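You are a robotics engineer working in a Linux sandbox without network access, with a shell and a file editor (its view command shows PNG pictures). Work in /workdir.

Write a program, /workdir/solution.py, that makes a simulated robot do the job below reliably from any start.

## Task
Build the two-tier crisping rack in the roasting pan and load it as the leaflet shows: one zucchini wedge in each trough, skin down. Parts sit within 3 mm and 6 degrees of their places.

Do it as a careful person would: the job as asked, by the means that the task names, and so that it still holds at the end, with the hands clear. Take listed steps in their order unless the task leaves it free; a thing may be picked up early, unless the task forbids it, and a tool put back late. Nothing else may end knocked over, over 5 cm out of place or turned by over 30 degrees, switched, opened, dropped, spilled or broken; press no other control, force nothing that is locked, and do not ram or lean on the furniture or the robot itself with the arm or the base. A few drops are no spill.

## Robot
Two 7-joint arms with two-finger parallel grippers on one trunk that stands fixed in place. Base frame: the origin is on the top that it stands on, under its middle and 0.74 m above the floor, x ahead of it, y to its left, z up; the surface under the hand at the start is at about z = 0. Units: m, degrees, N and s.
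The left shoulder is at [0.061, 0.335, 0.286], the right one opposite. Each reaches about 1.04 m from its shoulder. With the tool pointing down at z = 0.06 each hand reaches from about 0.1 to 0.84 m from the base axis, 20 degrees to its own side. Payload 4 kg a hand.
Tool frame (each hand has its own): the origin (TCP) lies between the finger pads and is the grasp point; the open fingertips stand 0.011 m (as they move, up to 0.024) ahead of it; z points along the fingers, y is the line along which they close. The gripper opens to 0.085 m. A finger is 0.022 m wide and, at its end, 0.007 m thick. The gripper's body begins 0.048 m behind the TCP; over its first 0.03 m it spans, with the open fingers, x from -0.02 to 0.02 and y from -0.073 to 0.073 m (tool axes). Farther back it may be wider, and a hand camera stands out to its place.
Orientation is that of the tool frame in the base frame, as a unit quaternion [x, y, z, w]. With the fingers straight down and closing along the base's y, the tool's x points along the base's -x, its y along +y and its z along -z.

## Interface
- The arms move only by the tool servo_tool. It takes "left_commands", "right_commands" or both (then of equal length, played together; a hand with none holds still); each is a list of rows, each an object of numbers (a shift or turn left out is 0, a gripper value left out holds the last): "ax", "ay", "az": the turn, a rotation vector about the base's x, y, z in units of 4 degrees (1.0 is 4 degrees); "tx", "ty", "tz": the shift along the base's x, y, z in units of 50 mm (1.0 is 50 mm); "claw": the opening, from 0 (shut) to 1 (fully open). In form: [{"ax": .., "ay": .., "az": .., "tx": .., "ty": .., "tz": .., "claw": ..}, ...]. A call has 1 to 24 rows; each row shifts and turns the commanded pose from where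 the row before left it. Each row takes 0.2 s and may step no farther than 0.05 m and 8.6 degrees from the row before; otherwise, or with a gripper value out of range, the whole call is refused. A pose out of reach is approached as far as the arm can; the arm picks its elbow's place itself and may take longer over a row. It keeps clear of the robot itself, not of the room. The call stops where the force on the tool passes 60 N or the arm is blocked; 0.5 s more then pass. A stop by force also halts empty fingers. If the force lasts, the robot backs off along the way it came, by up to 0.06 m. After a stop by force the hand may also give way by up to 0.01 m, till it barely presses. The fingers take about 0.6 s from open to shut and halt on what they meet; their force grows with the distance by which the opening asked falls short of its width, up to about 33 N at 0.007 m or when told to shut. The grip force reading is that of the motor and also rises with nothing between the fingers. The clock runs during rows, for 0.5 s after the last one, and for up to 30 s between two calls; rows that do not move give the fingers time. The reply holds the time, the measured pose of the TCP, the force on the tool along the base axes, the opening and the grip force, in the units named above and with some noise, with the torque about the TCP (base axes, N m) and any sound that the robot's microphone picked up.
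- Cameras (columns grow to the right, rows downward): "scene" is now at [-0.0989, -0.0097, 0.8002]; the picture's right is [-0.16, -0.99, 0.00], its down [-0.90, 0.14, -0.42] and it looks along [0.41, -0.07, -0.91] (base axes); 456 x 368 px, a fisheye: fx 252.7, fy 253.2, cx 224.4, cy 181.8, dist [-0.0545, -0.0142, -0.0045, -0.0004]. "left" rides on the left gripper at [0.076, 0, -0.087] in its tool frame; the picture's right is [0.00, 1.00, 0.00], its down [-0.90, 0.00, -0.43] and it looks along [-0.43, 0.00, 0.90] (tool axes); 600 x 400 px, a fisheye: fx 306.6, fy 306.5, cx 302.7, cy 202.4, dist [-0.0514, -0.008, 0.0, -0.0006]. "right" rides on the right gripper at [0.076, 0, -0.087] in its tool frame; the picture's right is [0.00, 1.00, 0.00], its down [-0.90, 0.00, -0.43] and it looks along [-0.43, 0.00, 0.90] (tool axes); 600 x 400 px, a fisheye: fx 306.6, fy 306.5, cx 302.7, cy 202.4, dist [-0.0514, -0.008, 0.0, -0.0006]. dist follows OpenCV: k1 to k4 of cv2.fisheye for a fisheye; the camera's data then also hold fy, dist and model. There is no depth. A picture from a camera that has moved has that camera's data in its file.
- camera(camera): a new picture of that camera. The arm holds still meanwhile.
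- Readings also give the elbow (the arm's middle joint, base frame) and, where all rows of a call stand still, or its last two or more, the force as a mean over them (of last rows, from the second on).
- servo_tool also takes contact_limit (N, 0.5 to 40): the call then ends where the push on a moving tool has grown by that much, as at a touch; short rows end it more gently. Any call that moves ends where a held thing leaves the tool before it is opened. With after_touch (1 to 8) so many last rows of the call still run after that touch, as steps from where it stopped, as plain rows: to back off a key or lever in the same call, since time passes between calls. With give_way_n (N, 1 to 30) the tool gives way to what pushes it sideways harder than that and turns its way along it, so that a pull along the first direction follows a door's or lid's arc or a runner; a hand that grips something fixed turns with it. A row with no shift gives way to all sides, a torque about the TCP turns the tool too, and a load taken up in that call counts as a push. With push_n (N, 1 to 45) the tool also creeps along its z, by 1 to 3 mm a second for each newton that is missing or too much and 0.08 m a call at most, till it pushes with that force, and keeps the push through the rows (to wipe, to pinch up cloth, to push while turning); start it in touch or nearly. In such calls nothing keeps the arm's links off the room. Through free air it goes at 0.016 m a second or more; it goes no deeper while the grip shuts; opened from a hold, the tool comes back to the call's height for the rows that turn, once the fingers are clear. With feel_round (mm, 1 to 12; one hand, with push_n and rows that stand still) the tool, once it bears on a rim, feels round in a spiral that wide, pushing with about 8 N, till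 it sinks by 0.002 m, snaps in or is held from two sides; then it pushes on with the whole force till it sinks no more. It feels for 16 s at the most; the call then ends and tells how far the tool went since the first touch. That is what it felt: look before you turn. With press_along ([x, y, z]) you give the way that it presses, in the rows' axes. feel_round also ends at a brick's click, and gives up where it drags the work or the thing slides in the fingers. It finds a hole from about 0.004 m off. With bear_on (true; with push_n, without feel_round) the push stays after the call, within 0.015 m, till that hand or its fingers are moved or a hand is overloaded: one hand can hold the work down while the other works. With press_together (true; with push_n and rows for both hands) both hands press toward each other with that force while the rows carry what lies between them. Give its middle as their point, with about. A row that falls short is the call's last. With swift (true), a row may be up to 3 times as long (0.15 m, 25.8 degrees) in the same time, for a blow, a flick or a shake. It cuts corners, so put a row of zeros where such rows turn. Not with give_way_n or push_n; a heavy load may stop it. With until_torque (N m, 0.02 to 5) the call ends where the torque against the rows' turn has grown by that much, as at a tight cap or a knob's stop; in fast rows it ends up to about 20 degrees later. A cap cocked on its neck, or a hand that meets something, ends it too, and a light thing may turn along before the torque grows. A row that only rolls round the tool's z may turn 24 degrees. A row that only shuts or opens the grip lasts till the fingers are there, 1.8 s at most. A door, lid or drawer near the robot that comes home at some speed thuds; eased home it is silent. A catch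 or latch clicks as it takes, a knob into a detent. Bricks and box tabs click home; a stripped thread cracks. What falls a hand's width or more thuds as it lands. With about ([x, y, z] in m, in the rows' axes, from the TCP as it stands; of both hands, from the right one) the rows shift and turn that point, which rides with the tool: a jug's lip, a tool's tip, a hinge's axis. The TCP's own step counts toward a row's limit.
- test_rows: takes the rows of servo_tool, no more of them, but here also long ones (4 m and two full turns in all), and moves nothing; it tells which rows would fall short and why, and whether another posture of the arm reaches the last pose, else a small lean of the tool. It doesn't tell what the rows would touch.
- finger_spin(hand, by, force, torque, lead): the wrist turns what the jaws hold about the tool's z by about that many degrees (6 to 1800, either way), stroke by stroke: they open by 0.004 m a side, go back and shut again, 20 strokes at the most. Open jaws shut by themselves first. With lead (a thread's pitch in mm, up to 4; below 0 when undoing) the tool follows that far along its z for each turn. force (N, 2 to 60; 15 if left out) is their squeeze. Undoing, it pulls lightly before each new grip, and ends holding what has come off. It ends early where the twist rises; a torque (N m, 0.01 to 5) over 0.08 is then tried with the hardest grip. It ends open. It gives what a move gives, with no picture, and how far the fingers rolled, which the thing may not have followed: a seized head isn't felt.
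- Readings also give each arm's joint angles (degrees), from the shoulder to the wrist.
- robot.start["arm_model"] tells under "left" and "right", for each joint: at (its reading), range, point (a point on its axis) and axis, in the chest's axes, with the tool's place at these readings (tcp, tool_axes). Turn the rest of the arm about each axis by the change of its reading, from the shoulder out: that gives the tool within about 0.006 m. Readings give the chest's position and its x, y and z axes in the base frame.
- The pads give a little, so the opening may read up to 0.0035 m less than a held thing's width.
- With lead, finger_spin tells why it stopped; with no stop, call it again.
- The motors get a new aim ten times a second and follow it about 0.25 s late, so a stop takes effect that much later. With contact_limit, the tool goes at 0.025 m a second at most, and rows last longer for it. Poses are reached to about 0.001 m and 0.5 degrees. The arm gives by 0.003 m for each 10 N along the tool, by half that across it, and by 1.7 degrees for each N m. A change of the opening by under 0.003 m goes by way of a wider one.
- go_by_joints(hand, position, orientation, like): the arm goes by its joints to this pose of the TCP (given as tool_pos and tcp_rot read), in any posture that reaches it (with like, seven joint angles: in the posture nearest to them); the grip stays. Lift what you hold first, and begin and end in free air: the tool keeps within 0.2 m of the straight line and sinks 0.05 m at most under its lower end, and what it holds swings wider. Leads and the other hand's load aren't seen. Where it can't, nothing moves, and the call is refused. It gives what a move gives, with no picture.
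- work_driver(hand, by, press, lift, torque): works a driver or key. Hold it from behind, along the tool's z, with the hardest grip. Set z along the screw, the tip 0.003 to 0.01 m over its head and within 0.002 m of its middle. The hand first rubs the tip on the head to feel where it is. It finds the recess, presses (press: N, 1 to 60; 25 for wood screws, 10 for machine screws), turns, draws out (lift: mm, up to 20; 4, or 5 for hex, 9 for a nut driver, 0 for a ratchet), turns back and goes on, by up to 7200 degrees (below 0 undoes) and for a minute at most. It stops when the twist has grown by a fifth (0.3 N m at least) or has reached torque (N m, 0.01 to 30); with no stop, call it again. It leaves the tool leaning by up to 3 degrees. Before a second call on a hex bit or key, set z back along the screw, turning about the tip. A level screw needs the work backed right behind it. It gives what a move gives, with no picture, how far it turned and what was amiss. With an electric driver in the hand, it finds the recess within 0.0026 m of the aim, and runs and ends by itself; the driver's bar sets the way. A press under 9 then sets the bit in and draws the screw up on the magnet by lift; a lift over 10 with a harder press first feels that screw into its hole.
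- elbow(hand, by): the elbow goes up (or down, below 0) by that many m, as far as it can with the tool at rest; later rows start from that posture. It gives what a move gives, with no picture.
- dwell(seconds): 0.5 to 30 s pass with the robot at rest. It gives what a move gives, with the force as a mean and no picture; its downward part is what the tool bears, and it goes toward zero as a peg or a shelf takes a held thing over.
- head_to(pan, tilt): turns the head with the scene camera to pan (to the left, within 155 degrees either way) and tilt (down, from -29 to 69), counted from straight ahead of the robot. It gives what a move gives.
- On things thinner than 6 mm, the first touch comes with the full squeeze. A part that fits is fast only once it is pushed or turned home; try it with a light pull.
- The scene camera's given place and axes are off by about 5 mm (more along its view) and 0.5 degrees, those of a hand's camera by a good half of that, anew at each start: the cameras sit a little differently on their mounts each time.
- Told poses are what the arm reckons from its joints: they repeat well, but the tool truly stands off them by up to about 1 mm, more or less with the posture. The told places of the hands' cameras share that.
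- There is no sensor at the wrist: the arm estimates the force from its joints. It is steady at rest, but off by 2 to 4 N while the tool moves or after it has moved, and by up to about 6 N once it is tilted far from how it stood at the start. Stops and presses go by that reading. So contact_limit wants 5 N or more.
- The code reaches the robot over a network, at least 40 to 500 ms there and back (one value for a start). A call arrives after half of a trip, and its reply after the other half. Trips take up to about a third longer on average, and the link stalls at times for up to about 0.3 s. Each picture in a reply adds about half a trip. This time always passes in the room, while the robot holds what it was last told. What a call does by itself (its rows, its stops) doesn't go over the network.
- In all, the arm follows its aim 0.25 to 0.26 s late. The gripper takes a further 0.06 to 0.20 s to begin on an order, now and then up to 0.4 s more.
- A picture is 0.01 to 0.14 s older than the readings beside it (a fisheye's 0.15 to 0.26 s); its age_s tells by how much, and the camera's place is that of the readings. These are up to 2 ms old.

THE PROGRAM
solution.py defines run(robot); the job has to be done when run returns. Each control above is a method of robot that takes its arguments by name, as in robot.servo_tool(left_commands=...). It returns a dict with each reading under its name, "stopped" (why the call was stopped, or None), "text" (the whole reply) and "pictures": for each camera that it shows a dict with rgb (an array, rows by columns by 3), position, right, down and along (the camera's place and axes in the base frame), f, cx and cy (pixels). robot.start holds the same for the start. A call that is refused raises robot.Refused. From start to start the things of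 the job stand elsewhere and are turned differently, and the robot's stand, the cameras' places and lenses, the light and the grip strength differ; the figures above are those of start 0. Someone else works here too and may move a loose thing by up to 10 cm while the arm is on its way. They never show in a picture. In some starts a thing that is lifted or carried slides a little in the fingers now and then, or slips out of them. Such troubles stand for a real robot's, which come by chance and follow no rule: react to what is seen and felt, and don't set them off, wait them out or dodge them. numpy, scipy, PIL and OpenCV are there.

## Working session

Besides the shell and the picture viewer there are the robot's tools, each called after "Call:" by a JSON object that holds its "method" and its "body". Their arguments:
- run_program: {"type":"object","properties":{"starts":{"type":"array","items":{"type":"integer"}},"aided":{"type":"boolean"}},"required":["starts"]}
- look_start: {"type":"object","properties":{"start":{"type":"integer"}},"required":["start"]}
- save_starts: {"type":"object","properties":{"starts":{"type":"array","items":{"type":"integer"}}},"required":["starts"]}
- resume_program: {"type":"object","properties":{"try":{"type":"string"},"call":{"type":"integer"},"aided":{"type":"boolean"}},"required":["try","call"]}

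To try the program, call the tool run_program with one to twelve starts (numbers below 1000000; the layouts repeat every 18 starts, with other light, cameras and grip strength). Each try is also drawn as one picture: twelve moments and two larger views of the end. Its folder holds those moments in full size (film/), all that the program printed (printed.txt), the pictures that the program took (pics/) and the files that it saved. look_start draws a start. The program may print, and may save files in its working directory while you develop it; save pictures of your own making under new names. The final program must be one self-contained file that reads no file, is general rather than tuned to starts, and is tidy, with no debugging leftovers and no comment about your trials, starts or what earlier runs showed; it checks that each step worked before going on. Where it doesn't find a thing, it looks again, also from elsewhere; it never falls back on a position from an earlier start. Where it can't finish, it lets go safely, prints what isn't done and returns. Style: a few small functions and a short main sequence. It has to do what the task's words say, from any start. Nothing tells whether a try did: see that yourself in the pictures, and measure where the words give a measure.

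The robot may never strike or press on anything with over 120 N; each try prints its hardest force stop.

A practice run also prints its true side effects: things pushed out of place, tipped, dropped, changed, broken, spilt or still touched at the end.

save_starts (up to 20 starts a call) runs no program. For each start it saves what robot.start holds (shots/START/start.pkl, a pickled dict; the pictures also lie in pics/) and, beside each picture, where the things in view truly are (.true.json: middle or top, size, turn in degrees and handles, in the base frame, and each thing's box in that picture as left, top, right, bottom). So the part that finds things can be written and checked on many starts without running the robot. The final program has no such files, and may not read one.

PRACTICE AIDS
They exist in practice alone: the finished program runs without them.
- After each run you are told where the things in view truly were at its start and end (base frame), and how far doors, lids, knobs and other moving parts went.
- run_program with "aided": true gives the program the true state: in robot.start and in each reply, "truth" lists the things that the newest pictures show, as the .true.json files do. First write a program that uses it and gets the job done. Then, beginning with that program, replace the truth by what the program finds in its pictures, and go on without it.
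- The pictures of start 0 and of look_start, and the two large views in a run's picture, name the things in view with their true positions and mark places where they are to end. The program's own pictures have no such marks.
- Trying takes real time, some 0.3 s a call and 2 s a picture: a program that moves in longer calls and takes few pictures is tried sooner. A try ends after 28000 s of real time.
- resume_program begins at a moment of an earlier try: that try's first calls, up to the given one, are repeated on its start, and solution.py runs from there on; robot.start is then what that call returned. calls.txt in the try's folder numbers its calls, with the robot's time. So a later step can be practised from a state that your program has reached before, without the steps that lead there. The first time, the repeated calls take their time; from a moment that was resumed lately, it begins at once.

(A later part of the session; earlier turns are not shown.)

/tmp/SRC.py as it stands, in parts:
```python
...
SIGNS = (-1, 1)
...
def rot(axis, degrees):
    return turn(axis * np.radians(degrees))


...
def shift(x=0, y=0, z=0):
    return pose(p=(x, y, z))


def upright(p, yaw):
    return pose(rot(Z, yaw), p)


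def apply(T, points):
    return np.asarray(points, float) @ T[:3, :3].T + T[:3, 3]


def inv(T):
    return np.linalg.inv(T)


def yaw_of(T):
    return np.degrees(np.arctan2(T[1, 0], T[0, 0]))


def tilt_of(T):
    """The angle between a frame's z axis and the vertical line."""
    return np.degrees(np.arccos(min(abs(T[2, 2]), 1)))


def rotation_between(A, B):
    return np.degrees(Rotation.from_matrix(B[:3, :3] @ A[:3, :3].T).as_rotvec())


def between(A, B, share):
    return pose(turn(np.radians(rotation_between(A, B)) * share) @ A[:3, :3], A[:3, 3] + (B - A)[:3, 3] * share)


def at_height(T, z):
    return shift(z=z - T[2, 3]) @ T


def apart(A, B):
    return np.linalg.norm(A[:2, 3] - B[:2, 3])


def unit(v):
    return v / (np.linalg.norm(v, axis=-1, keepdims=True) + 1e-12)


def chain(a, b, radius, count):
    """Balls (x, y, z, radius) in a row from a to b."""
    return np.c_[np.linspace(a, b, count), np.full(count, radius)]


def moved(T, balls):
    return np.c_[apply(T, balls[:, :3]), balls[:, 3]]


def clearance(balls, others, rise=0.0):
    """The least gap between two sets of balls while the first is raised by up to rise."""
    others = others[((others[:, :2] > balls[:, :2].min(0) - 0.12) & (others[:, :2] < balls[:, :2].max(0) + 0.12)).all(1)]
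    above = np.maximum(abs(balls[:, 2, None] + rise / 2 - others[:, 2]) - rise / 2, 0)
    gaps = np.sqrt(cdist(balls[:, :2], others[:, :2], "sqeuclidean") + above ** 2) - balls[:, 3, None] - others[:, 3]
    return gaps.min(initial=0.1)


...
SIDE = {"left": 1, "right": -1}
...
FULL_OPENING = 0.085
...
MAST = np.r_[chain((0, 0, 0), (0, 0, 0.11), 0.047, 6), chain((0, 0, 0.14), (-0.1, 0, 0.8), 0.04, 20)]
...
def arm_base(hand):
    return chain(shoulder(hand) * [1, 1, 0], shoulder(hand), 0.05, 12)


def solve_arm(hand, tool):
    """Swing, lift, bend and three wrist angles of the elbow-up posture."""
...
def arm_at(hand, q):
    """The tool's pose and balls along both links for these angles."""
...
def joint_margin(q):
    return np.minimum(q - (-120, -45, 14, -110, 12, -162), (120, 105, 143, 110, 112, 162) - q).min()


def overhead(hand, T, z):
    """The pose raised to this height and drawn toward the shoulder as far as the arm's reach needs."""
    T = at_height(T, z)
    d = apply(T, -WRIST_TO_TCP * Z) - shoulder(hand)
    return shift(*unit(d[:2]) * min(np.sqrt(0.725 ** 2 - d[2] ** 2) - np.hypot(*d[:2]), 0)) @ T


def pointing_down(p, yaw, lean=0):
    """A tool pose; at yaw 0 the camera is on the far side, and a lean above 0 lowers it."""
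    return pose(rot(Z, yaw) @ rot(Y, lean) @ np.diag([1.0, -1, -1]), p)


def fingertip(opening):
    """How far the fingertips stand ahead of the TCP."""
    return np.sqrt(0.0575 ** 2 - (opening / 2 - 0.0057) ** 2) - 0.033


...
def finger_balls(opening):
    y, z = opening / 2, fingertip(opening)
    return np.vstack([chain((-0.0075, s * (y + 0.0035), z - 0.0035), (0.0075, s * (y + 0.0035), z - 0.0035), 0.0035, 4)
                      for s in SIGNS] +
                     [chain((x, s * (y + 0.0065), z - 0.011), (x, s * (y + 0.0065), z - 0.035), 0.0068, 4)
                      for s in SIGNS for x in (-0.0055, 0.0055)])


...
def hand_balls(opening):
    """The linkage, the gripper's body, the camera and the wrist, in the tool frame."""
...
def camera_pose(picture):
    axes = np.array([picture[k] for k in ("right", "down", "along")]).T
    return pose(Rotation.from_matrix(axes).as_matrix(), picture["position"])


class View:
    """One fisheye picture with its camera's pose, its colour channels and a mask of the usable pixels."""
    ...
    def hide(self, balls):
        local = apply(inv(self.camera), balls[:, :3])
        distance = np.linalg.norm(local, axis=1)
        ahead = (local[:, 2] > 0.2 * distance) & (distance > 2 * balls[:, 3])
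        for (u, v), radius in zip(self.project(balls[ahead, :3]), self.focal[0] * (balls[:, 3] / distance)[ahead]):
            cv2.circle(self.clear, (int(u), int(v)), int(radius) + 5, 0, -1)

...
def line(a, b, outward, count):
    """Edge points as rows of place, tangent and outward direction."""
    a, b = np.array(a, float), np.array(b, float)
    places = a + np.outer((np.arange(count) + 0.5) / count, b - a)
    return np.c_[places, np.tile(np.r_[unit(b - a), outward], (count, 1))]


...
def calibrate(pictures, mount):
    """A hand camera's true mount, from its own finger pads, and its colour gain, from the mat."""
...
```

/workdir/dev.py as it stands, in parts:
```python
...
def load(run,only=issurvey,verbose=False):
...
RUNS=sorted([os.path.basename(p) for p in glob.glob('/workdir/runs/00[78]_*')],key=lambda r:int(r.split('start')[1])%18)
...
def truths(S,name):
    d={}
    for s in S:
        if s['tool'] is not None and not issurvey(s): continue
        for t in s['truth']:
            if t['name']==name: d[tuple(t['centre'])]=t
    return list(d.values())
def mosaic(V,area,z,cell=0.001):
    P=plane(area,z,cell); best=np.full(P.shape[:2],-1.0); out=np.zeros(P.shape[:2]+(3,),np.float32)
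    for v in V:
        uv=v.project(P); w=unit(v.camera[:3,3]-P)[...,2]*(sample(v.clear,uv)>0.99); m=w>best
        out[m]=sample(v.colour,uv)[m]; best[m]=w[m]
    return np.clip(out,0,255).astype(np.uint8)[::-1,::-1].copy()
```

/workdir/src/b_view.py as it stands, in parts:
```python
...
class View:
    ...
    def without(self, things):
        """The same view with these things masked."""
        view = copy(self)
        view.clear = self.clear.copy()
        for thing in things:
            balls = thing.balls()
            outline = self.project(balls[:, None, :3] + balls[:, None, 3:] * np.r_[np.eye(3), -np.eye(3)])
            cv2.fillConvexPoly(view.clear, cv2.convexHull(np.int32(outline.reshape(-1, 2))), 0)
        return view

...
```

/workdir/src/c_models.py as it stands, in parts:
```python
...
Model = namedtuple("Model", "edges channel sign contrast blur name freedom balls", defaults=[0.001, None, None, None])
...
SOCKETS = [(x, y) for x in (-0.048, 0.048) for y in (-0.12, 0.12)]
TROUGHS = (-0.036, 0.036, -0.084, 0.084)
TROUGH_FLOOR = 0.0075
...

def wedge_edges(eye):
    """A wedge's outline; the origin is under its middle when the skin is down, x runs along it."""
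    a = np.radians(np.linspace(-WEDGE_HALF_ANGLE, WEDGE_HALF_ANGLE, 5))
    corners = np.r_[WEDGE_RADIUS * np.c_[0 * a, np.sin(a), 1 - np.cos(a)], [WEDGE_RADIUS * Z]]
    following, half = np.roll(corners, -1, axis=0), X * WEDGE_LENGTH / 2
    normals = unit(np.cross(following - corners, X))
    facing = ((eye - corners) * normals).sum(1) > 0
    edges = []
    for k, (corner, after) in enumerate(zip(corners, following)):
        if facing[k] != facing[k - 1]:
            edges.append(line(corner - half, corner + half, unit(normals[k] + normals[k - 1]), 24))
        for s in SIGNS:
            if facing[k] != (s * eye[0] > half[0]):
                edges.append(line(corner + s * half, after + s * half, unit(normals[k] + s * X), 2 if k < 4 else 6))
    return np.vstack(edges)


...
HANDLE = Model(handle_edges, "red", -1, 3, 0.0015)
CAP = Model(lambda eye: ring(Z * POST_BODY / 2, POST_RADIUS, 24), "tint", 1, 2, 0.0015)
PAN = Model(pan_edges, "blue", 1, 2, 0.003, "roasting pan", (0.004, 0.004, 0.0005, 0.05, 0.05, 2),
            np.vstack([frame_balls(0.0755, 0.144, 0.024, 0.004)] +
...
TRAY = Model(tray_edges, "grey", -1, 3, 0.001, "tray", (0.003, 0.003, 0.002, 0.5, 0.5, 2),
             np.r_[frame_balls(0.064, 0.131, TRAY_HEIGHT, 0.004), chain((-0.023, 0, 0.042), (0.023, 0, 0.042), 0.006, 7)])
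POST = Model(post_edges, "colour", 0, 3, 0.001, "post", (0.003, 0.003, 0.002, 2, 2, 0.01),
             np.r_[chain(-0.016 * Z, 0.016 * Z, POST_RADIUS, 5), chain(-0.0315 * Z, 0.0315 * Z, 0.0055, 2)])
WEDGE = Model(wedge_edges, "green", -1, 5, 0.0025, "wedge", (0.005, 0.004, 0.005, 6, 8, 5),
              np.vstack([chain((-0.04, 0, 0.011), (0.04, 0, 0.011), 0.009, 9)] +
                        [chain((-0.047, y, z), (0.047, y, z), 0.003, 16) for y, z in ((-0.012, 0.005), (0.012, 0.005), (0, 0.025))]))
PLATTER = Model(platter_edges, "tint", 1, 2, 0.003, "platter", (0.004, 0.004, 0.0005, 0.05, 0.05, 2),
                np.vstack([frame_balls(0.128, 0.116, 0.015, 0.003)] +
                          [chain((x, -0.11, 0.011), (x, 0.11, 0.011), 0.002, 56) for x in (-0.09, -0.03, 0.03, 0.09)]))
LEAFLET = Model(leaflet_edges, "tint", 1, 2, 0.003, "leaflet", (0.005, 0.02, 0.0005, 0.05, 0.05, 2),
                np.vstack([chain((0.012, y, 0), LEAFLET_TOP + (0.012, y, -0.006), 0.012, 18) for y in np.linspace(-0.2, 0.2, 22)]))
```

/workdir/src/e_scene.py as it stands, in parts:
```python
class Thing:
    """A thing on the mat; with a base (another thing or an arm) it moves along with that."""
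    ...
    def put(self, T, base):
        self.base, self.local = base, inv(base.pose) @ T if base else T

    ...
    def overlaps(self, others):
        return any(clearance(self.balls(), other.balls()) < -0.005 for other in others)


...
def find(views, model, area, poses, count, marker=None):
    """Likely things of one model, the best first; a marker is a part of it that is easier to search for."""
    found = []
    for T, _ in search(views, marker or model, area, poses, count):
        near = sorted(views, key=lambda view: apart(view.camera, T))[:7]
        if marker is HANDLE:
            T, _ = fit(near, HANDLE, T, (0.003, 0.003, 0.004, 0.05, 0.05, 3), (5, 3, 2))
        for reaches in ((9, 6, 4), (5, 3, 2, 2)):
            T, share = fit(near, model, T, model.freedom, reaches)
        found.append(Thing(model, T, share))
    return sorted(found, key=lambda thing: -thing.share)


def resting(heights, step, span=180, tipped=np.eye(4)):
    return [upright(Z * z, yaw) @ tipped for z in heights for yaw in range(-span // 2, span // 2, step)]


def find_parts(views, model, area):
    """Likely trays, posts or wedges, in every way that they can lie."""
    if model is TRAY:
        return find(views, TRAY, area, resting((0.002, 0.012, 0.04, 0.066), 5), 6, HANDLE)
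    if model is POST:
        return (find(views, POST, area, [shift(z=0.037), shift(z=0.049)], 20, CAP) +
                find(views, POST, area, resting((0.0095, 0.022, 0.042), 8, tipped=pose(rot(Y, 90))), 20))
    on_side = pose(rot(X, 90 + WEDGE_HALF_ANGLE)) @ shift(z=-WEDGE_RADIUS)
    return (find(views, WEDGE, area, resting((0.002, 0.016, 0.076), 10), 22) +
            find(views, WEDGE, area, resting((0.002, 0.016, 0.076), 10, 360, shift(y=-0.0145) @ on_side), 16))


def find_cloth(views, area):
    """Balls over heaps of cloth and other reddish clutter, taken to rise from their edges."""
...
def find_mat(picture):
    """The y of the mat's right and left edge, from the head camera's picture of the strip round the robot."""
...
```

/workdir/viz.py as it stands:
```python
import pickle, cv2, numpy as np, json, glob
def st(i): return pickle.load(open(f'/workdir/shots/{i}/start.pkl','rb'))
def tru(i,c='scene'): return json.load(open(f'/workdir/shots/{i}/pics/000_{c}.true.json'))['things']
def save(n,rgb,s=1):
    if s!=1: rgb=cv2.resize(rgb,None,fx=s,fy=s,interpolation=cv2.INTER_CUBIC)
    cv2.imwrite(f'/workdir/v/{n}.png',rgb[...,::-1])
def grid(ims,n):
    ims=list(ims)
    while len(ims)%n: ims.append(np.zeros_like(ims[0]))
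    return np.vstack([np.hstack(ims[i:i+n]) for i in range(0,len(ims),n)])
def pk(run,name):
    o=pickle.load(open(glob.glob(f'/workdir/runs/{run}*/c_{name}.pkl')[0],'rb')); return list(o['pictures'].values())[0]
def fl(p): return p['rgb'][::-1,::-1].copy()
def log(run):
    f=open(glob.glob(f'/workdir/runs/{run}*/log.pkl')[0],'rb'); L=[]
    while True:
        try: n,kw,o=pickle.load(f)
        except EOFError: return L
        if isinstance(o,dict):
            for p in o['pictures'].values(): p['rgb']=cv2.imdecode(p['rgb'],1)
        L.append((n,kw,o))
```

View /workdir/v/a.png

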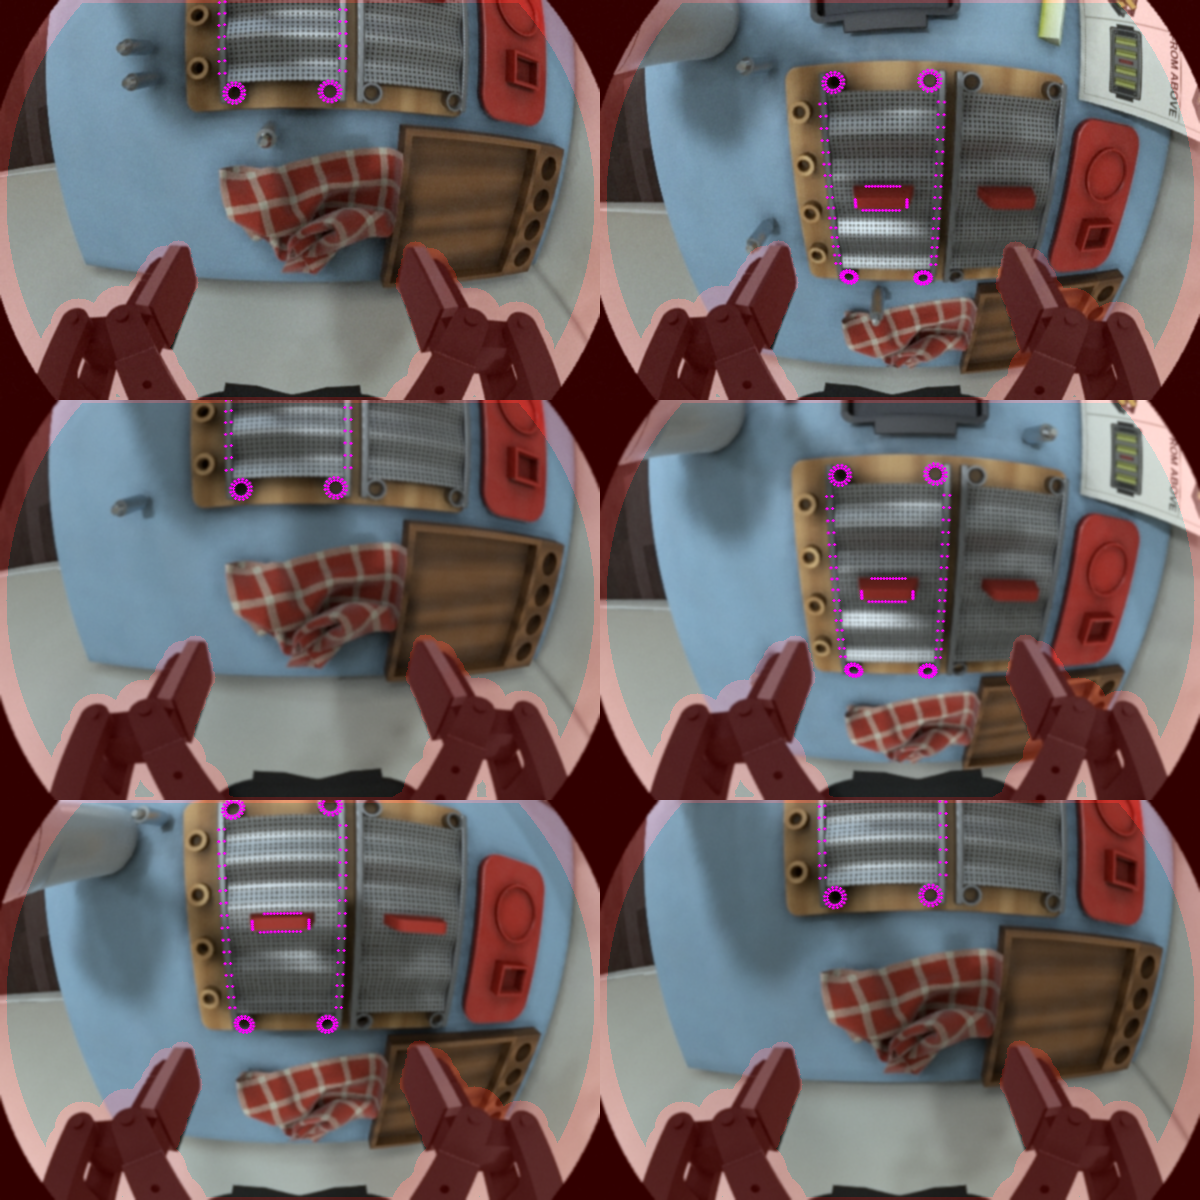

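```bash
cd /workdir; python3 - <<'E'
s=open('src/e_scene.py').read()
s=s.replace('''        return find(views, TRAY, area, resting((0.002, 0.012, 0.04, 0.066), 5), 6, HANDLE)''','''        return [tray for z in (0.008, 0.035, 0.066) for tray in find(views, TRAY, area, resting([z], 5), 6, HANDLE)]''')
s=s.replace("tipped=pose(rot(Y, 90))), 20))","tipped=pose(rot(Y, 90))), 20, SHINE))")
s=s.replace('''        found.append(Thing(model, T, share))
    return sorted(found, key=lambda thing: -thing.share)''','''        found.append(Thing(model, T, share))
    return found''')
s=s.replace('"""Likely things of one model, the best first; a marker','"""Likely things of one model; a marker')
open('src/e_scene.py','w').write(s)
s=open('src/c_models.py').read()
s=s.replace('''def wedge_edges(eye):''','''def shine_edges(eye):
    """The grey stripe that a lying post mirrors upward."""
    return np.vstack([line((0, s * 0.007, -0.023), (0, s * 0.007, 0.023), s * Y, 14) for s in SIGNS] +
                     [line((0, s * 0.004, k * 0.025), (0, s * 0.003, k * 0.036), s * Y, 4) for s in SIGNS for k in SIGNS] +
                     [line((0, -0.003, k * 0.037), (0, 0.003, k * 0.037), k * Z, 3) for k in SIGNS])


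def wedge_edges(eye):''')
s=s.replace('''PAN = Model(''','''SHINE = Model(shine_edges, "tint", 1, 2, 0.0015)
PAN = Model(''')
open('src/c_models.py','w').write(s)
E
cat > src/f_arm.py <<'E'


# ---------------------------------------------------------------- the arms

TRAVEL_HEIGHT = 0.23


class Trouble(Exception):
    """A step did not go as planned."""


def steps(start, end, length=0.03, angle=6):
    """Poses on the straight way from start to end."""
    count = 1 + int(max(np.linalg.norm((end - start)[:3, 3]) / length, np.linalg.norm(rotation_between(start, end)) / angle))
    return [between(start, end, (k + 1) / count) for k in range(count)]


class Arm:
    def __init__(self, robot, hand):
        self.robot, self.hand = robot, hand
        self.read(robot.start)
        self.mount, self.gain = inv(self.pose) @ camera_pose(robot.start["pictures"][hand]), None

    def read(self, reply):
        self.pose = pose(Rotation.from_quat(reply[self.hand + "_tcp_rot"]).as_matrix(), reply[self.hand + "_tool_pos"])
        self.opening, self.stopped = min(reply[self.hand + "_grip_width"], FULL_OPENING), reply.get("stopped")

    def balls(self):
        return np.r_[moved(self.pose, hand_balls(FULL_OPENING)), arm_at(self.hand, solve_arm(self.hand, self.pose))[1]]

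    def rows(self, path):
        return [dict(zip(("tx", "ty", "tz", "ax", "ay", "az"), np.r_[(b - a)[:3, 3] / 0.05, rotation_between(a, b) / 4].tolist()))
                for a, b in zip([self.pose] + path, path)]

    def servo(self, rows, **options):
        for k in range(0, len(rows), 24):
            self.read(self.robot.servo_tool(**{self.hand + "_commands": rows[k:k + 24]}, **options))
            if self.stopped:
                break

    def check_at(self, T, tolerance):
        if self.stopped or np.linalg.norm((self.pose - T)[:3, 3]) > tolerance:
            raise Trouble(f"the {self.hand} hand did not get there: {self.stopped or 'it fell short'}")

    def slide(self, T, length=0.03):
        """Moves the tool along a straight line."""
        self.servo(self.rows(steps(self.pose, T, length)))
        self.check_at(T, 0.006)

    def sweep(self, T):
        """Moves the tool in an arc that keeps the arm's posture, without dipping."""
        a, b = solve_arm(self.hand, self.pose), solve_arm(self.hand, T)
        shares = np.linspace(0, 1, 2 + int(max(abs(b - a).max() / 3, apart(self.pose, T) / 0.025)))[1:]
        path = [at_height(arm_at(self.hand, a + (b - a) * k)[0], between(self.pose, T, k)[2, 3]) for k in shares[:-1]] + [T]
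        self.servo(self.rows([step for p, q in zip([self.pose] + path, path) for step in steps(p, q, 0.04, 8)]))
        self.check_at(T, 0.01)

    def go(self, T):
        """Moves by the joints to a pose in free air and takes the elbow-up posture there."""
        q, s = solve_arm(self.hand, T).tolist(), SIDE[self.hand]
        try:
            self.read(self.robot.go_by_joints(hand=self.hand, position=T[:3, 3].tolist(),
                                              orientation=Rotation.from_matrix(T[:3, :3]).as_quat().tolist(),
                                              like=[-s * q[0], q[1], 0, q[2], s * q[3], q[4], s * q[5]]))
        except self.robot.Refused:
            self.sweep(T)
        self.check_at(T, 0.01)

    def rise(self, z=TRAVEL_HEIGHT):
        """Lifts the tool to this height, at first straight up."""
        if self.pose[2, 3] < z - 0.01:
            clear = shift(z=min(0.05, z - self.pose[2, 3])) @ self.pose
            top = overhead(self.hand, self.pose, z)
            self.servo(self.rows(steps(self.pose, clear, 0.012) + steps(clear, top)))
            self.check_at(top, 0.02)

    def lower(self, T):
        """Moves down to T, gently at the end, unless it touches; returns how far above T it ended."""
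        near = shift(z=0.009) @ T
        for end, length in ((near, 0.005), (T, 0.0015)):
            self.servo(self.rows(steps(self.pose, end, length)), contact_limit=6)
            if self.stopped:
                break
        return self.pose[2, 3] - T[2, 3]

    def grip(self, opening):
        self.servo([{"claw": opening / FULL_OPENING}, {}])

    def snap(self):
        self.read(self.robot.dwell(seconds=0.5))
        return self.robot.camera(camera=self.hand)["pictures"][self.hand], self.pose, self.opening

    def view(self, picture, tool, opening):
        view = View(picture, tool @ self.mount, self.gain)
        view.hide(moved(tool, np.r_[finger_balls(opening), hand_balls(opening)]))
        view.clear[int(0.91 * len(view.clear)):] = 0
        return view

    def look(self):
        return self.view(*self.snap())

    def tour(self, poses):
        """Views from all these poses; the first tour also calibrates the camera."""
        shots = []
        for T in poses:
            self.go(T)
            shots.append(self.snap())
        if self.gain is None:
            self.mount, self.gain, _ = calibrate([picture for picture, _, _ in shots], self.mount)
        return [self.view(*shot) for shot in shots]
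E
cat > src/g_plan.py <<'E'


# ---------------------------------------------------------------- choosing hand, part and grip

Grip = namedtuple("Grip", "width opening squeeze hover count least_share")
Move = namedtuple("Move", "cost arm part turned grasp seat placed")

GRIPS = {"tray": Grip(0.012, 0.022, 0, 0.05, 2, 0.3),
         "post": Grip(0.019, 0.028, 0, 0.07, 4, 0.5),
         "wedge": Grip(0.031, 0.036, 0.027, 0.055, 8, 0.4)}


def symmetries(model):
    """The turns that leave a part as it is."""
    if model is POST:
        return [pose(rot(X, flip) @ rot(Z, yaw)) for flip in (0, 180) for yaw in range(0, 360, 30)]
    return [pose(rot(Z, yaw)) for yaw in (0, 180)]


def grasps(model):
    """Tool poses in the part's frame, each with a cost for being less than ideal."""
    def at(point, lean, depth):
        return pointing_down(point, 0, lean) @ shift(z=depth - fingertip(GRIPS[model.name].width))

    def shallow(lean, reach):
        return (reach - 0.011 * abs(np.sin(np.radians(lean)))) / np.cos(np.radians(lean))

    if model is TRAY:
        return [(at((0, 0, 0.036), lean, 0.012), (lean / 25) ** 2) for lean in (0, -10, 10, -20, 20)]
    if model is WEDGE:
        return [(at((x, 0, 0), lean, shallow(lean, 0)), (x / 0.045) ** 2 + (lean / 14) ** 2)
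                for x in np.arange(-0.04, 0.041, 0.01) for lean in (0, -7, 7, -14, 14, -21, 21)]
    return ([(at((0, 0, 0.003), lean, 0.015), (lean / 45) ** 2) for lean in (0, -15, 15, -30, 30)] +
            [(at((0, 0, 0), lean, shallow(90 - abs(lean), 0.0075)), 1.5) for lean in (-45, 45, -58, 58, -90, 90)])


def squared(thing):
    """A part's pose as it rests: not under the table, and a post upright or with its y axis level."""
    T = thing.pose
    if thing.model is POST and tilt_of(T) < 30:
        return upright(T[:3, 3], 0)
    if thing.model is POST:
        across = unit(np.cross(Z, T[:3, 2]))
        return pose(np.c_[np.cross(across, T[:3, 2]), across, T[:3, 2]], T[:3, 3])
    return T


def effort(cell, arm, tool, grip, obstacles):
    """A cost for bringing the tool down to this pose, infinite where it can't be done."""
    if tool[2, 2] > -0.45:
        return np.inf
    q = solve_arm(arm.hand, tool)
    margin = min(joint_margin(q), joint_margin(solve_arm(arm.hand, shift(z=grip.hover) @ tool)))
    if margin < 0:
        return np.inf
    fingers, hand = moved(tool, finger_balls(grip.opening)), moved(tool, hand_balls(grip.opening))
    links = arm_at(arm.hand, q)[1]
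    body = np.r_[hand, links]
    finger_gap = clearance(fingers, obstacles, 0.1)
    body_gap = min(clearance(body, obstacles, 0.1), clearance(hand, np.r_[arm_base(arm.hand), links[:7]]),
                   (hand[:, 2] - hand[:, 3]).min() - 0.02, (body[:, 1] - body[:, 3]).min() - cell.right_edge - 0.01)
    if finger_gap < -0.001 or body_gap < 0.001 or (fingers[:, 2] - fingers[:, 3]).min() < -0.004:
        return np.inf
    return (3 * np.exp(-finger_gap / 0.002) + 3 * np.exp(-body_gap / 0.008) + 2 * np.exp(-margin / 5) +
            0.3 * (q[5] / 160) ** 2 + 0.3 * (tilt_of(tool) / 45) ** 2)


def best_pick(cell, arm, part, grasp, obstacles):
    """The cost and the part's turned pose for the easiest way to take it with this grasp."""
    options = []
    for T in (squared(part) @ S for S in symmetries(part.model)):
        tool = T @ grasp
        failures = sum(np.linalg.norm((tool - failed)[:3, 3]) < 0.012 and np.linalg.norm(rotation_between(tool, failed)) < 25
                       for failed in cell.failed_picks)
        options.append((effort(cell, arm, tool, GRIPS[part.model.name], obstacles) + 4 * failures, T))
    return min(options, key=lambda option: option[0])


def best_place(cell, arm, seats, grasp, obstacles):
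    """The cost, the seat and the part's turn for the easiest way to set it down with this grasp."""
    model = seats[0].model
    return min(((effort(cell, arm, seat.pose @ S @ grasp, GRIPS[model.name], obstacles) + 0.01 * k, seat, S)
                for k, seat in enumerate(seats) for S in symmetries(model)), key=lambda option: option[0])


def place_obstacles(cell, arm, seat, part=None):
    """Fingers that hold a wedge reach into the trough, so its tray does not count."""
    return cell.obstacles(arm, [part, seat.base.part if seat.model is WEDGE else None])


def plan(cell, arms, parts, seats):
    """The easiest move of one of these parts to one of these seats, or None."""
    best = Move(np.inf, *[None] * 6)
    for arm in arms:
        round_seat = place_obstacles(cell, arm, seats[0], parts[0] if len(parts) == 1 else None)
        round_parts = [cell.obstacles(arm, [part]) for part in parts]
        for grasp, penalty in sorted(grasps(seats[0].model), key=lambda option: option[1]):
            if penalty < best.cost:
                place_cost, seat, placed = best_place(cell, arm, seats, grasp, round_seat)
                for part, obstacles in zip(parts, round_parts):
                    if penalty + place_cost < best.cost:
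                        pick_cost, turned = best_pick(cell, arm, part, grasp, obstacles)
                        if penalty + place_cost + pick_cost < best.cost:
                            best = Move(penalty + place_cost + pick_cost, arm, part, turned, grasp, seat, placed)
    return best if best.arm else None
E
cat > src/h_cell.py <<'E'


# ---------------------------------------------------------------- what is known of the mat

class Seat:
    """The place of one part, given in the frame of the part in another seat."""

    def __init__(self, model, name, base=None, offset=np.eye(4)):
        self.model, self.name, self.base, self.offset = model, name, base, offset
        self.part = None

    @property
    def pose(self):
        return self.base.part.pose @ self.offset if self.base else self.offset


class Cell:
    def __init__(self, robot):
        self.arms = [Arm(robot, hand) for hand in SIDE]
        robot.head_to(pan=0, tilt=68)
        self.right_edge, self.left_edge = find_mat(robot.camera(camera="scene")["pictures"]["scene"])
        self.things, self.cloth, self.failed_picks = [], np.zeros((0, 4)), []

    def parking(self, arm):
        return pointing_down((0.27, np.clip(0.6 * SIDE[arm.hand], self.right_edge + 0.17, self.left_edge), 0.33), 0)

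    def park(self, arms):
        for arm in sorted(arms, key=lambda arm: -SIDE[arm.hand] * arm.pose[1, 3]):
            if not np.allclose(arm.pose, self.parking(arm), atol=0.02):
                arm.rise()
                arm.go(self.parking(arm))

    def make_room(self, arm):
        self.park([other for other in self.arms if other is not arm])

    def obstacles(self, arm, but):
        other, = [other for other in self.arms if other is not arm]
        parked = self.parking(other)
        return np.vstack([MAST, self.cloth, arm_base(other.hand), moved(parked, hand_balls(FULL_OPENING)),
                          arm_at(other.hand, solve_arm(other.hand, parked))[1]] +
                         [thing.balls() for thing in self.things if thing not in but])

    def all(self, model):
        return [thing for thing in self.things if thing.model is model]

    def tour(self):
        """Views of the whole mat from both hand cameras."""
        views, ys = [], np.linspace(self.right_edge + 0.2, self.left_edge - 0.2, 8)
        self.park(self.arms)
        for arm in self.arms:
            s = SIDE[arm.hand]
            own = sorted(ys[s * ys > -0.05], key=lambda y: -s * y)
            spots = [(0.26, y, 0.25) for y in own] + [(0.43, y - s * 0.07, 0.25) for y in own[::-1]]
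            views += arm.tour([pointing_down(spot, -90 * s) for spot in spots])
            self.park([arm])
        return views

    def identify(self, views):
        area = [(0.03, self.right_edge + 0.02), (0.6, self.left_edge - 0.02)]
        pan, platter, leaflet = (find(views, model, area, resting([0], 3, span), 1)[0]
                                 for model, span in ((PAN, 180), (PLATTER, 180), (LEAFLET, 90)))
        self.things, self.cloth = [pan, platter, leaflet], find_cloth(views, area)
        for model in (TRAY, WEDGE, POST):
            grip = GRIPS[model.name]
            for part in sorted(find_parts(views, model, area), key=lambda part: -part.share + 0.15 * (tilt_of(part.pose) > 35 and model is WEDGE)):
                x, y, _ = apply(inv(leaflet.pose), part.pose[:3, 3])
                if (part.share > grip.least_share and len(self.all(model)) < grip.count and (x < -0.005 or abs(y) > 0.23)
                        and not part.overlaps(self.things)):
                    self.things.append(part)
E
cat > t16.py <<'E'
from dev import *
class FA:
    def __init__(s,h): s.hand=h
def mk(r):
    V,S=load(r); c=Cell.__new__(Cell); c.arms=[FA(h) for h in SIDE]; c.failed_picks=[]
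    c.right_edge,c.left_edge=find_mat([s for s in S if s['cam']=='scene'][0]['pic']); c.identify(V)
    # true posts and trays
    c.things=[t for t in c.things if t.model not in (POST,TRAY)]
    for t in truths(S,'rack post'): c.things.append(Thing(POST,upright(t['centre'],t['yaw']+90)@pose(rot(Y,t['tilt']))))
    y0=truths(S,'trough tray')[0]['centre'][1]
    for x in (0.28,0.418): c.things.append(Thing(TRAY,shift(x,y0,0.012)))
    return dict(e=(c.right_edge,c.left_edge),cloth=c.cloth,things=[(t.model.name,t.pose) for t in c.things])
pickle.dump({r:mk(r) for r in RUNS},open('cells.pkl','wb'))
E
cat > t17.py <<'E'
from dev import *
class FA:
    def __init__(s,h): s.hand=h
M={m.name:m for m in (PAN,TRAY,POST,WEDGE,PLATTER,LEAFLET)}
D=pickle.load(open('cells.pkl','rb'))
for r,d in D.items():
    if len(sys.argv)>1 and str(int(r[-2:])%18) not in sys.argv[1:]: continue
    c=Cell.__new__(Cell); c.arms=[FA(h) for h in SIDE]; c.failed_picks=[]; c.right_edge,c.left_edge=d['e']; c.cloth=d['cloth']; c.things=[Thing(M[n],T) for n,T in d['things']]
    pan=Seat(PAN,'pan'); pan.part=c.all(PAN)[0]
    lower=Seat(TRAY,'l',pan,shift(z=0.004)); upper=Seat(TRAY,'u',lower,shift(z=0.062))
    stages=[[lower],[Seat(WEDGE,'w',lower,shift(0,y,TROUGH_FLOOR)) for y in TROUGHS],[Seat(POST,'p',lower,shift(x,y,0.039)) for x,y in SOCKETS],[upper],[Seat(WEDGE,'w',upper,shift(0,y,TROUGH_FLOOR)) for y in TROUGHS]]
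    o='%d y0 %.2f: '%(int(r[-2:])%18,pan.part.pose[1,3]); t0=time.time()
    for st in stages:
        while any(s.part is None for s in st):
            parts=[t for t in c.all(st[0].model) if t.base is None]
            m=plan(c,c.arms,parts,[s for s in st if s.part is None]) if parts else None
            if m is None:
                o+=' FAIL%s'%[(p.pose[:3,3].round(3).tolist(),round(yaw_of(p.pose)),round(tilt_of(p.pose))) for p in parts]; break
            o+=' %s%s%.1f'%(m.part.model.name[0],m.arm.hand[0].upper(),m.cost)+('(%.0f,%.0f)'%(apply(m.grasp,Z*0.023)[0]*1000,tilt_of(m.grasp)) if m.cost>1.5 else '')
            m.part.put(m.seat.pose,m.seat.base.part); m.seat.part=m.part
    print(o,'%.0fs'%(time.time()-t0))
E
python3 t16.py && python3 t17.py
```

```text
0 y0 -0.13:  tR0.3 wL0.5 wR0.6 wR1.4 wL1.6(-10,7) pL0.2 pL0.2 pL0.2 pL1.1 tR0.5 wR0.5 wL1.0 wR1.6(-20,0) wL2.0(-20,7) 5s
1 y0 -0.03:  tR0.2 wR0.3 wR0.7 wL1.5(0,0) wR1.6(0,7) pL0.1 pL0.2 pL0.2 pR1.3 tL0.4 wR0.7 wR1.6(30,7) wL3.5(20,7) FAIL[([0.23, 0.404, -0.002], 1, 2)] 5s
2 y0 -0.22:  tR0.6 wL0.7 wL0.8 wL1.6(0,7) wL1.7(20,0) pR0.3 pR0.4 pR0.5 pL1.4 tR0.4 wL0.8 wR1.3 wR8.5(2,21) FAIL[([0.255, 0.212, -0.001], -9, 0)] 6s
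3 y0 0.08:  tR0.1 wR0.4 wL0.4 wR1.4 wL1.5(-10,7) pL0.1 pL0.2 pL0.6 pR7.0(1,58) tL0.1 wL1.2 wL1.7(40,0) wL5.3(42,21) FAIL[([0.268, 0.506, 0.0], -2, 2)] 4s
4 y0 0.27:  tR0.1 wL0.8 wL1.2 wL2.0(0,7) wL2.2(10,7) pR0.1 pR0.2 pL0.4 pR0.7 tR0.2 wL1.5 wL1.8(20,7) wL2.7(11,14) wL3.8(41,14) 3s
5 y0 -0.02:  tR0.2 wL0.5 wR0.7 wR1.5(0,0) wL1.5 pL0.1 pL0.1 pR1.2 pR2.3(-7,30) tL0.4 wL0.7 wL0.9 wL2.7(-10,7) FAIL[([0.201, 0.419, -0.0], -10, 3)] 4s
6 y0 -0.12:  tR0.3 wL0.5 wL0.6 wR1.4 wL1.6(0,7) pL0.1 pL0.3 pL0.6 pR2.3(-7,30) tR0.5 wR0.5 wR0.9 wR2.5(30,0) wR3.0(10,7) 5s
7 y0 0.07:  tR0.1 wL0.6 wR0.8 wR1.7(10,7) wR1.7(0,7) pL0.2 pL0.3 pL0.8 pL1.4 tL0.1 wR1.2 wR4.3(28,21) wL9.1(42,21) FAIL[([0.388, 0.395, 0.003], -86, 2)] 5s
8 y0 0.27:  tR0.1 wL0.7 wL1.2 wL2.1(20,7) wL2.3(10,7) pR0.1 pR0.3 pL0.3 pL0.6 tR0.2 wL1.3 wL2.2(0,7) wL3.2(10,7) wL5.2(42,21) 3s
9 y0 -0.03:  tR0.2 wL0.4 wR0.5 wR1.6(0,0) wL1.7(0,7) pL0.2 pL0.1 pR0.6 pL0.4 tL0.4 wL0.8 wR1.0 wR2.8(-21,14) FAIL[([0.475, 0.209, -0.003], -85, 2)] 5s
10 y0 0.28:  tR0.1 wL0.8 wL1.1 wL1.8(10,7) wL2.0(10,7) pR0.1 pL0.4 pL1.0 pL0.9 tR0.2 wL1.1 wL1.3 wL2.3(0,7) wL2.3(30,7) 2s
11 y0 0.22:  tR0.1 wL0.8 wL1.2 wL1.5 wL2.0(0,7) pR0.2 pR0.2 pL0.4 pL1.1 tR0.3 wL1.3 wL1.5 wL2.7(1,14) wL5.1(41,14) 3s
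12 y0 0.07:  tR0.1 wR0.4 wL0.4 wL1.5 wL1.9(30,7) pL0.1 pL0.1 pR0.4 pL0.5 tL0.1 wR1.8(20,7) wL2.0(1,14) wL5.1(-19,14) wL5.3(41,14) 4s
13 y0 -0.03:  tR0.2 wR0.4 wL0.4 wL1.4 wR1.4 pL0.1 pL0.2 pL0.5 pR1.6(-7,30) tL0.4 wR0.4 wR0.6 wR2.0(20,0) wL6.2(40,7) 4s
14 y0 0.18:  tR0.1 wR0.7 wL0.8 wL1.6(-10,0) wL2.3(40,7) pL0.2 pR0.2 pL0.3 pL0.5 tL0.2 wL2.2(-30,7) wL2.9(21,14) wL5.0(41,14) wL5.4(40,7) 4s
15 y0 -0.23:  tR0.4 wL0.7 wL0.8 wL1.7(0,7) wR2.1(30,7) pL0.1 pR0.3 pR0.4 pL0.8 tR0.3 wR1.2 wL2.0(0,7) wR5.4(-20,7) FAIL[([0.459, -0.138, -0.007], 84, 4)] 7s
16 y0 0.12:  tR0.1 wL0.6 wR0.7 wR1.7(0,0) wL1.9(30,7) pR0.1 pL0.2 pL0.2 pR0.4 tL0.2 wL0.6 wL1.0 wR1.9(-30,7) wR3.1(41,14) 3s
17 y0 -0.13:  tR0.3 wL0.6 wL0.7 wR1.5 wL1.6(-20,7) pR0.3 pR0.4 pR0.6 pL1.3 tR0.5 wR0.5 wL0.8 wR2.6(30,0) wR2.8(11,14) 5s
```

```bash
cd /workdir; cat > t18.py <<'E'
from dev import *
M={m.name:m for m in (PAN,TRAY,POST,WEDGE,PLATTER,LEAFLET)}
D=pickle.load(open('cells.pkl','rb')); ims=[]
for k,p in [(1,(0.23,0.404)),(2,(0.255,0.212)),(3,(0.268,0.506)),(5,(0.201,0.419)),(7,(0.388,0.395)),(9,(0.475,0.209)),(15,(0.459,-0.138)),(13,(0.27,0.43)),(10,(0.27,0.73))]:
    r=RUNS[k]; V,S=load(r); p=np.array(p); c=0.0005; lo=p-0.12
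    v=min(V,key=lambda v:np.linalg.norm(v.camera[:2,3]-p-[0,0.04*SIDE[v.hand]]))
    im=mosaic([v],[lo,lo+0.2399],0.01,c)
    B=np.vstack([D[r]['cloth']]+[moved(T,M[n].balls) for n,T in D[r]['things'] if n!='wedge'])
    for b in B:
        u=((lo[1]+0.24-b[1])/c,(lo[0]+0.24-b[0])/c); cv2.circle(im,(int(u[0]),int(u[1])),1,(255,0,255),-1)
    cv2.putText(im,str(k),(10,25),0,0.8,(255,255,0),2); ims.append(im)
save('a',grid(ims,3))
E
python3 t18.py
```

```text
(no output)
```

View /workdir/v/a.png

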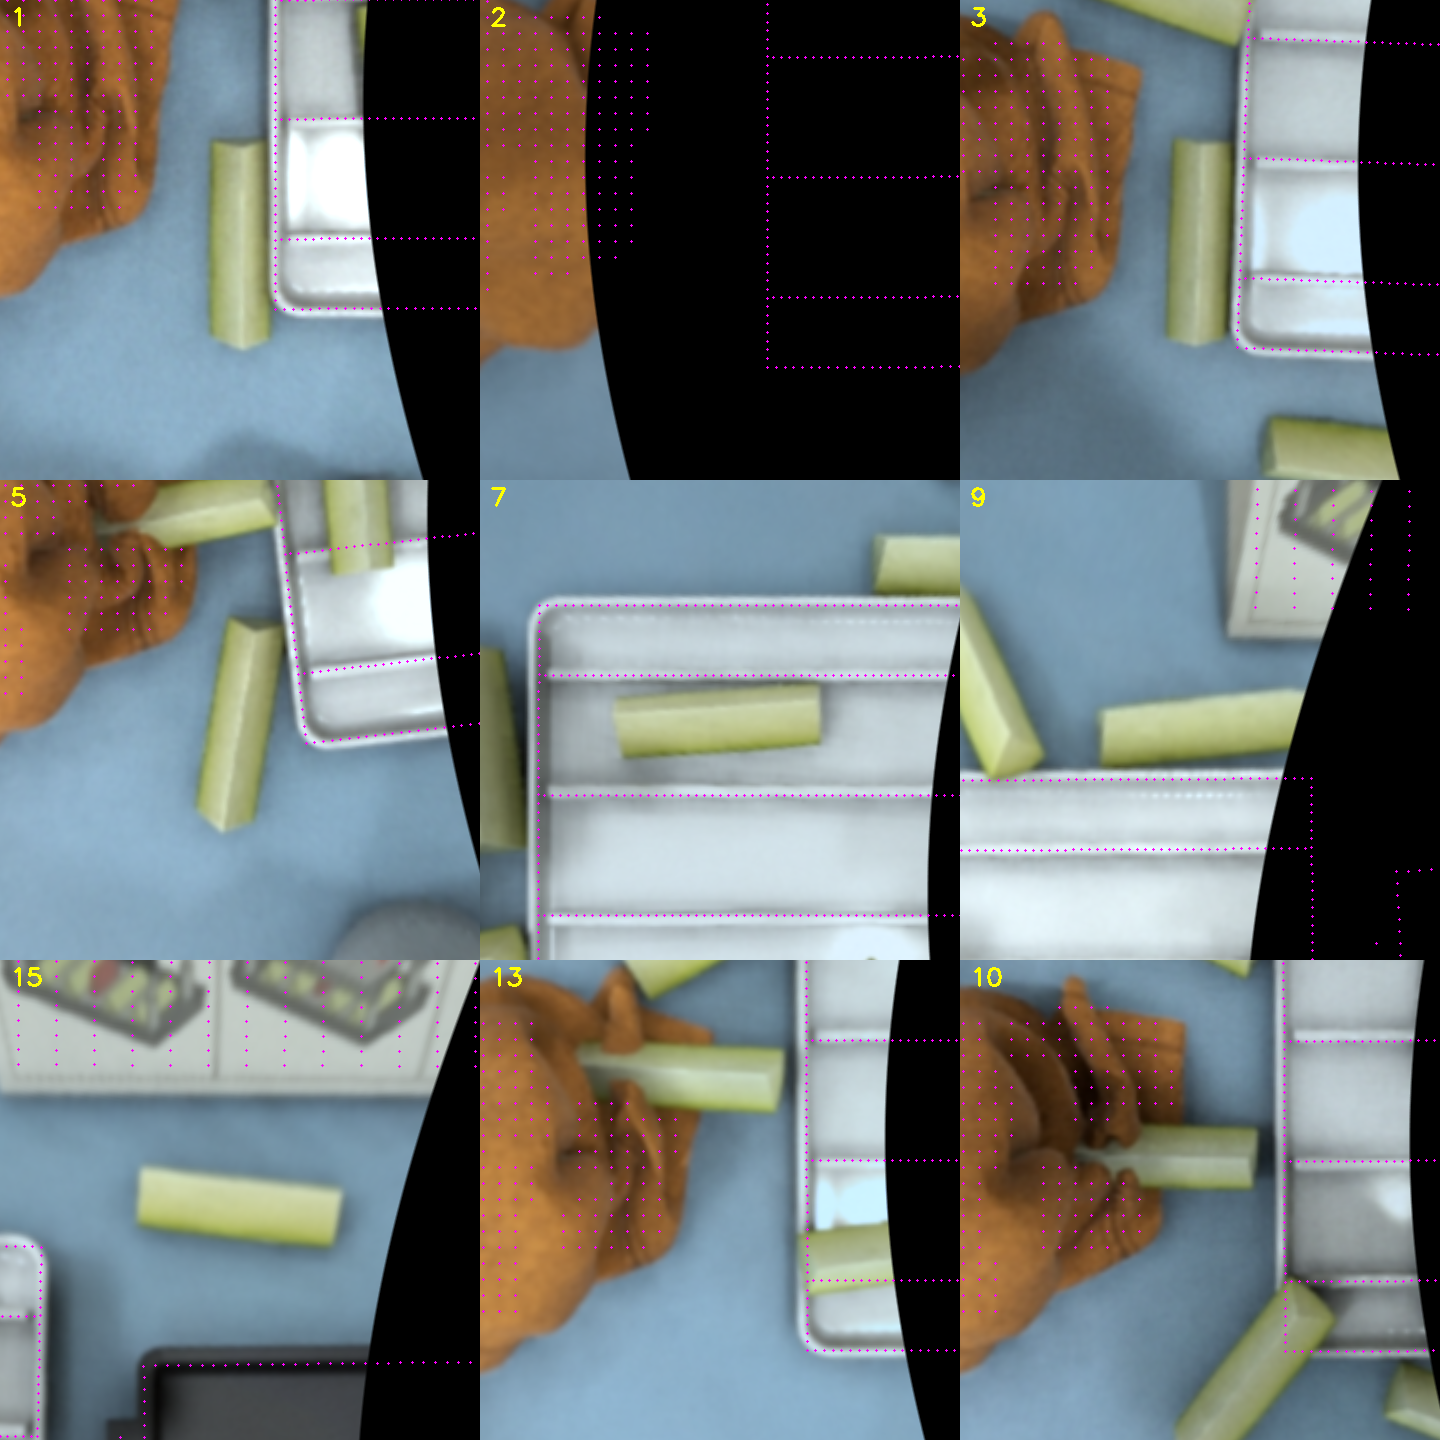

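```bash
cd /workdir; python3 - <<'E'
s=open('src/c_models.py').read()
s=s.replace("chain((-0.04, 0, 0.011), (0.04, 0, 0.011), 0.009, 9)","chain((-0.04, 0, 0.01), (0.04, 0, 0.01), 0.01, 9)")
open('src/c_models.py','w').write(s)
s=open('src/g_plan.py').read()
s=s.replace('''    T = thing.pose
    if thing.model is POST and''','''    balls = thing.balls()
    T = shift(z=max(0, (balls[:, 3] - balls[:, 2]).max())) @ thing.pose
    if thing.model is POST and''')
s=s.replace('''Grip = namedtuple("Grip", "width opening squeeze hover count least_share")''','''Grip = namedtuple("Grip", "width opening squeeze release hover count least_share")''')
s=s.replace('''GRIPS = {"tray": Grip(0.012, 0.022, 0, 0.05, 2, 0.3),
         "post": Grip(0.019, 0.028, 0, 0.07, 4, 0.5),
         "wedge": Grip(0.031, 0.036, 0.027, 0.055, 8, 0.4)}
''','''GRIPS = {"tray": Grip(0.012, 0.022, 0, 0.018, 0.05, 2, 0.3),
         "post": Grip(0.019, 0.028, 0, 0.027, 0.07, 4, 0.5),
         "wedge": Grip(0.031, 0.036, 0.027, 0.033, 0.055, 8, 0.4)}
RIDGE_GRIP = Grip(0.014, 0.02, 0.014, 0.02, 0.055, 0, 0)
''')
s+='''

def ridge_grasps():
    """Tool poses that take a wedge's ridge between the fingertips, to slide it where it lies."""
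    return [pointing_down((0, 0, 0.018), yaw, lean) @ shift(z=-0.011 * abs(np.tan(np.radians(lean))) - fingertip(0.014))
            for yaw in (0, 180) for lean in (0, -10, 10, -20, 20, -30, 30)]


def plan_slide(cell, part, end):
    """The cost, the arm and the grasp for sliding a wedge to this pose."""
    return min(((sum(effort(cell, arm, T @ grasp, RIDGE_GRIP, obstacles) for T in (squared(part), end)) / 4, arm, grasp)
                for arm in cell.arms for obstacles in [cell.obstacles(arm, [part])] for grasp in ridge_grasps()),
               key=lambda option: option[0])


def plan_freeing(cell, part, seats):
    """The cost of taking a hemmed-in wedge after the best small sideways shove, and where that leaves it."""
    start, local, options = squared(part), part.local, [(np.inf, None)]
    others = np.vstack([cell.cloth] + [thing.balls() for thing in cell.things if thing is not part])
    least = min(clearance(moved(start, WEDGE.balls), others), 0.002) - 0.0005
    for y, yaw in product((-0.03, -0.019, -0.012, -0.006, 0.006, 0.012, 0.019, 0.03), (0, -12, 12)):
        end = start @ upright((0, y, 0), yaw)
        if all(clearance(moved(T, WEDGE.balls), others) > least for T in steps(start, end, 0.005)):
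            cost = plan_slide(cell, part, end)[0] + 20 * abs(y) + abs(yaw) / 25
            part.local = end
            options.append((cost + plan(cell, cell.arms, [part], seats[:1]).cost, end))
            part.local = local
    return min(options, key=lambda option: option[0])
'''
s=s.replace('''to one of these seats, or None."""''','''to one of these seats."""''').replace("    return best if best.arm else None\n","    return best\n")
open('src/g_plan.py','w').write(s)
s=open('t17.py').read()
s=s.replace('''            if m is None:
''','''            if m is not None and m.cost>4.5 and st[0].model is WEDGE:
                cst,end,p=min((plan_freeing(c,p,[s for s in st if s.part is None])+(p,) for p in parts),key=lambda o:o[0])
                if cst+1<m.cost:
                    d=inv(squared(p))@end; o+=' [%.1f shove %.0f %.0f]'%(m.cost,d[1,3]*1000,yaw_of(d)); p.local=end; m=plan(c,c.arms,[p],[s for s in st if s.part is None])
            if m is None or m.arm is None:
''')
open('t17.py','w').write(s)
E
python3 t17.py | sed 's/.*  *\(t[LR][0-9.]* w[^t]*\)$/\1/' | cat -n
```

```text
     1	tR0.5 wR0.5 wL0.7 wR1.6(-20,0) wL2.0(-20,7) 4s
     2	tL0.4 wR0.7 wR1.6(30,7) wL3.5(20,7) [inf shove 30 0] wL3.2(1,14) 8s
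     3	tR0.4 wL0.8 wR1.1 [8.5 shove 12 -0] wR2.2(20,7) [8.5 shove 12 12] wL2.2(20,0) 21s
     4	tL0.1 wL1.2 wL1.7(40,0) [5.0 shove 19 0] wL2.7(20,7) wL5.0(42,21) 23s
     5	tR0.2 wL1.5 wL1.8(20,7) wL2.7(11,14) wL3.7(41,14) 3s
     6	tL0.4 wL0.7 wL0.9 wL2.7(-10,7) [inf shove 12 12] wL4.1(31,14) 8s
     7	tR0.5 wR0.5 wR0.9 wR2.3(30,0) wL2.9(-20,7) 5s
     8	tL0.1 wR1.0 wR4.3(28,21) [8.6 shove 12 -0] wL1.8(10,7) FAIL[([0.388, 0.395, 0.003], -86, 2)] 12s
     9	tR0.2 wL1.3 wL2.2(0,7) wL3.2(10,7) wL5.2(42,21) 6s
    10	tL0.4 wL0.8 wR1.0 wR2.8(-21,14) [9.4 shove 12 0] wR1.5(0,0) 11s
    11	tR0.2 wL0.9 wL1.2 wL2.1(30,7) wL2.2(0,7) 3s
    12	tR0.3 wL1.0 wL1.3 wL2.7(1,14) wL5.0(42,21) 8s
    13	tL0.1 wL0.7 wL2.0(1,14) [5.0 shove -12 -0] wL1.6(0,7) [5.0 shove 19 -0] wL3.0(11,14) 14s
    14	tL0.4 wR0.4 wR0.6 wR2.0(20,0) [6.0 shove 12 -0] wL1.5(0,0) 9s
    15	tL0.2 wL2.2(-30,7) wL2.9(21,14) [5.0 shove 12 0] wL1.9(0,7) [5.4 shove -6 12] wL3.1(-20,7) 11s
    16	tR0.3 wR1.1 wR1.4 wR2.6(0,0) [5.6 shove -6 0] wR3.6(40,7) 8s
    17	tL0.2 wL0.5 wL0.8 wR1.9(-30,7) wR3.1(41,14) 3s
    18	tR0.5 wR0.4 wR0.8 wR2.6(30,0) wR2.8(11,14) 5s
```

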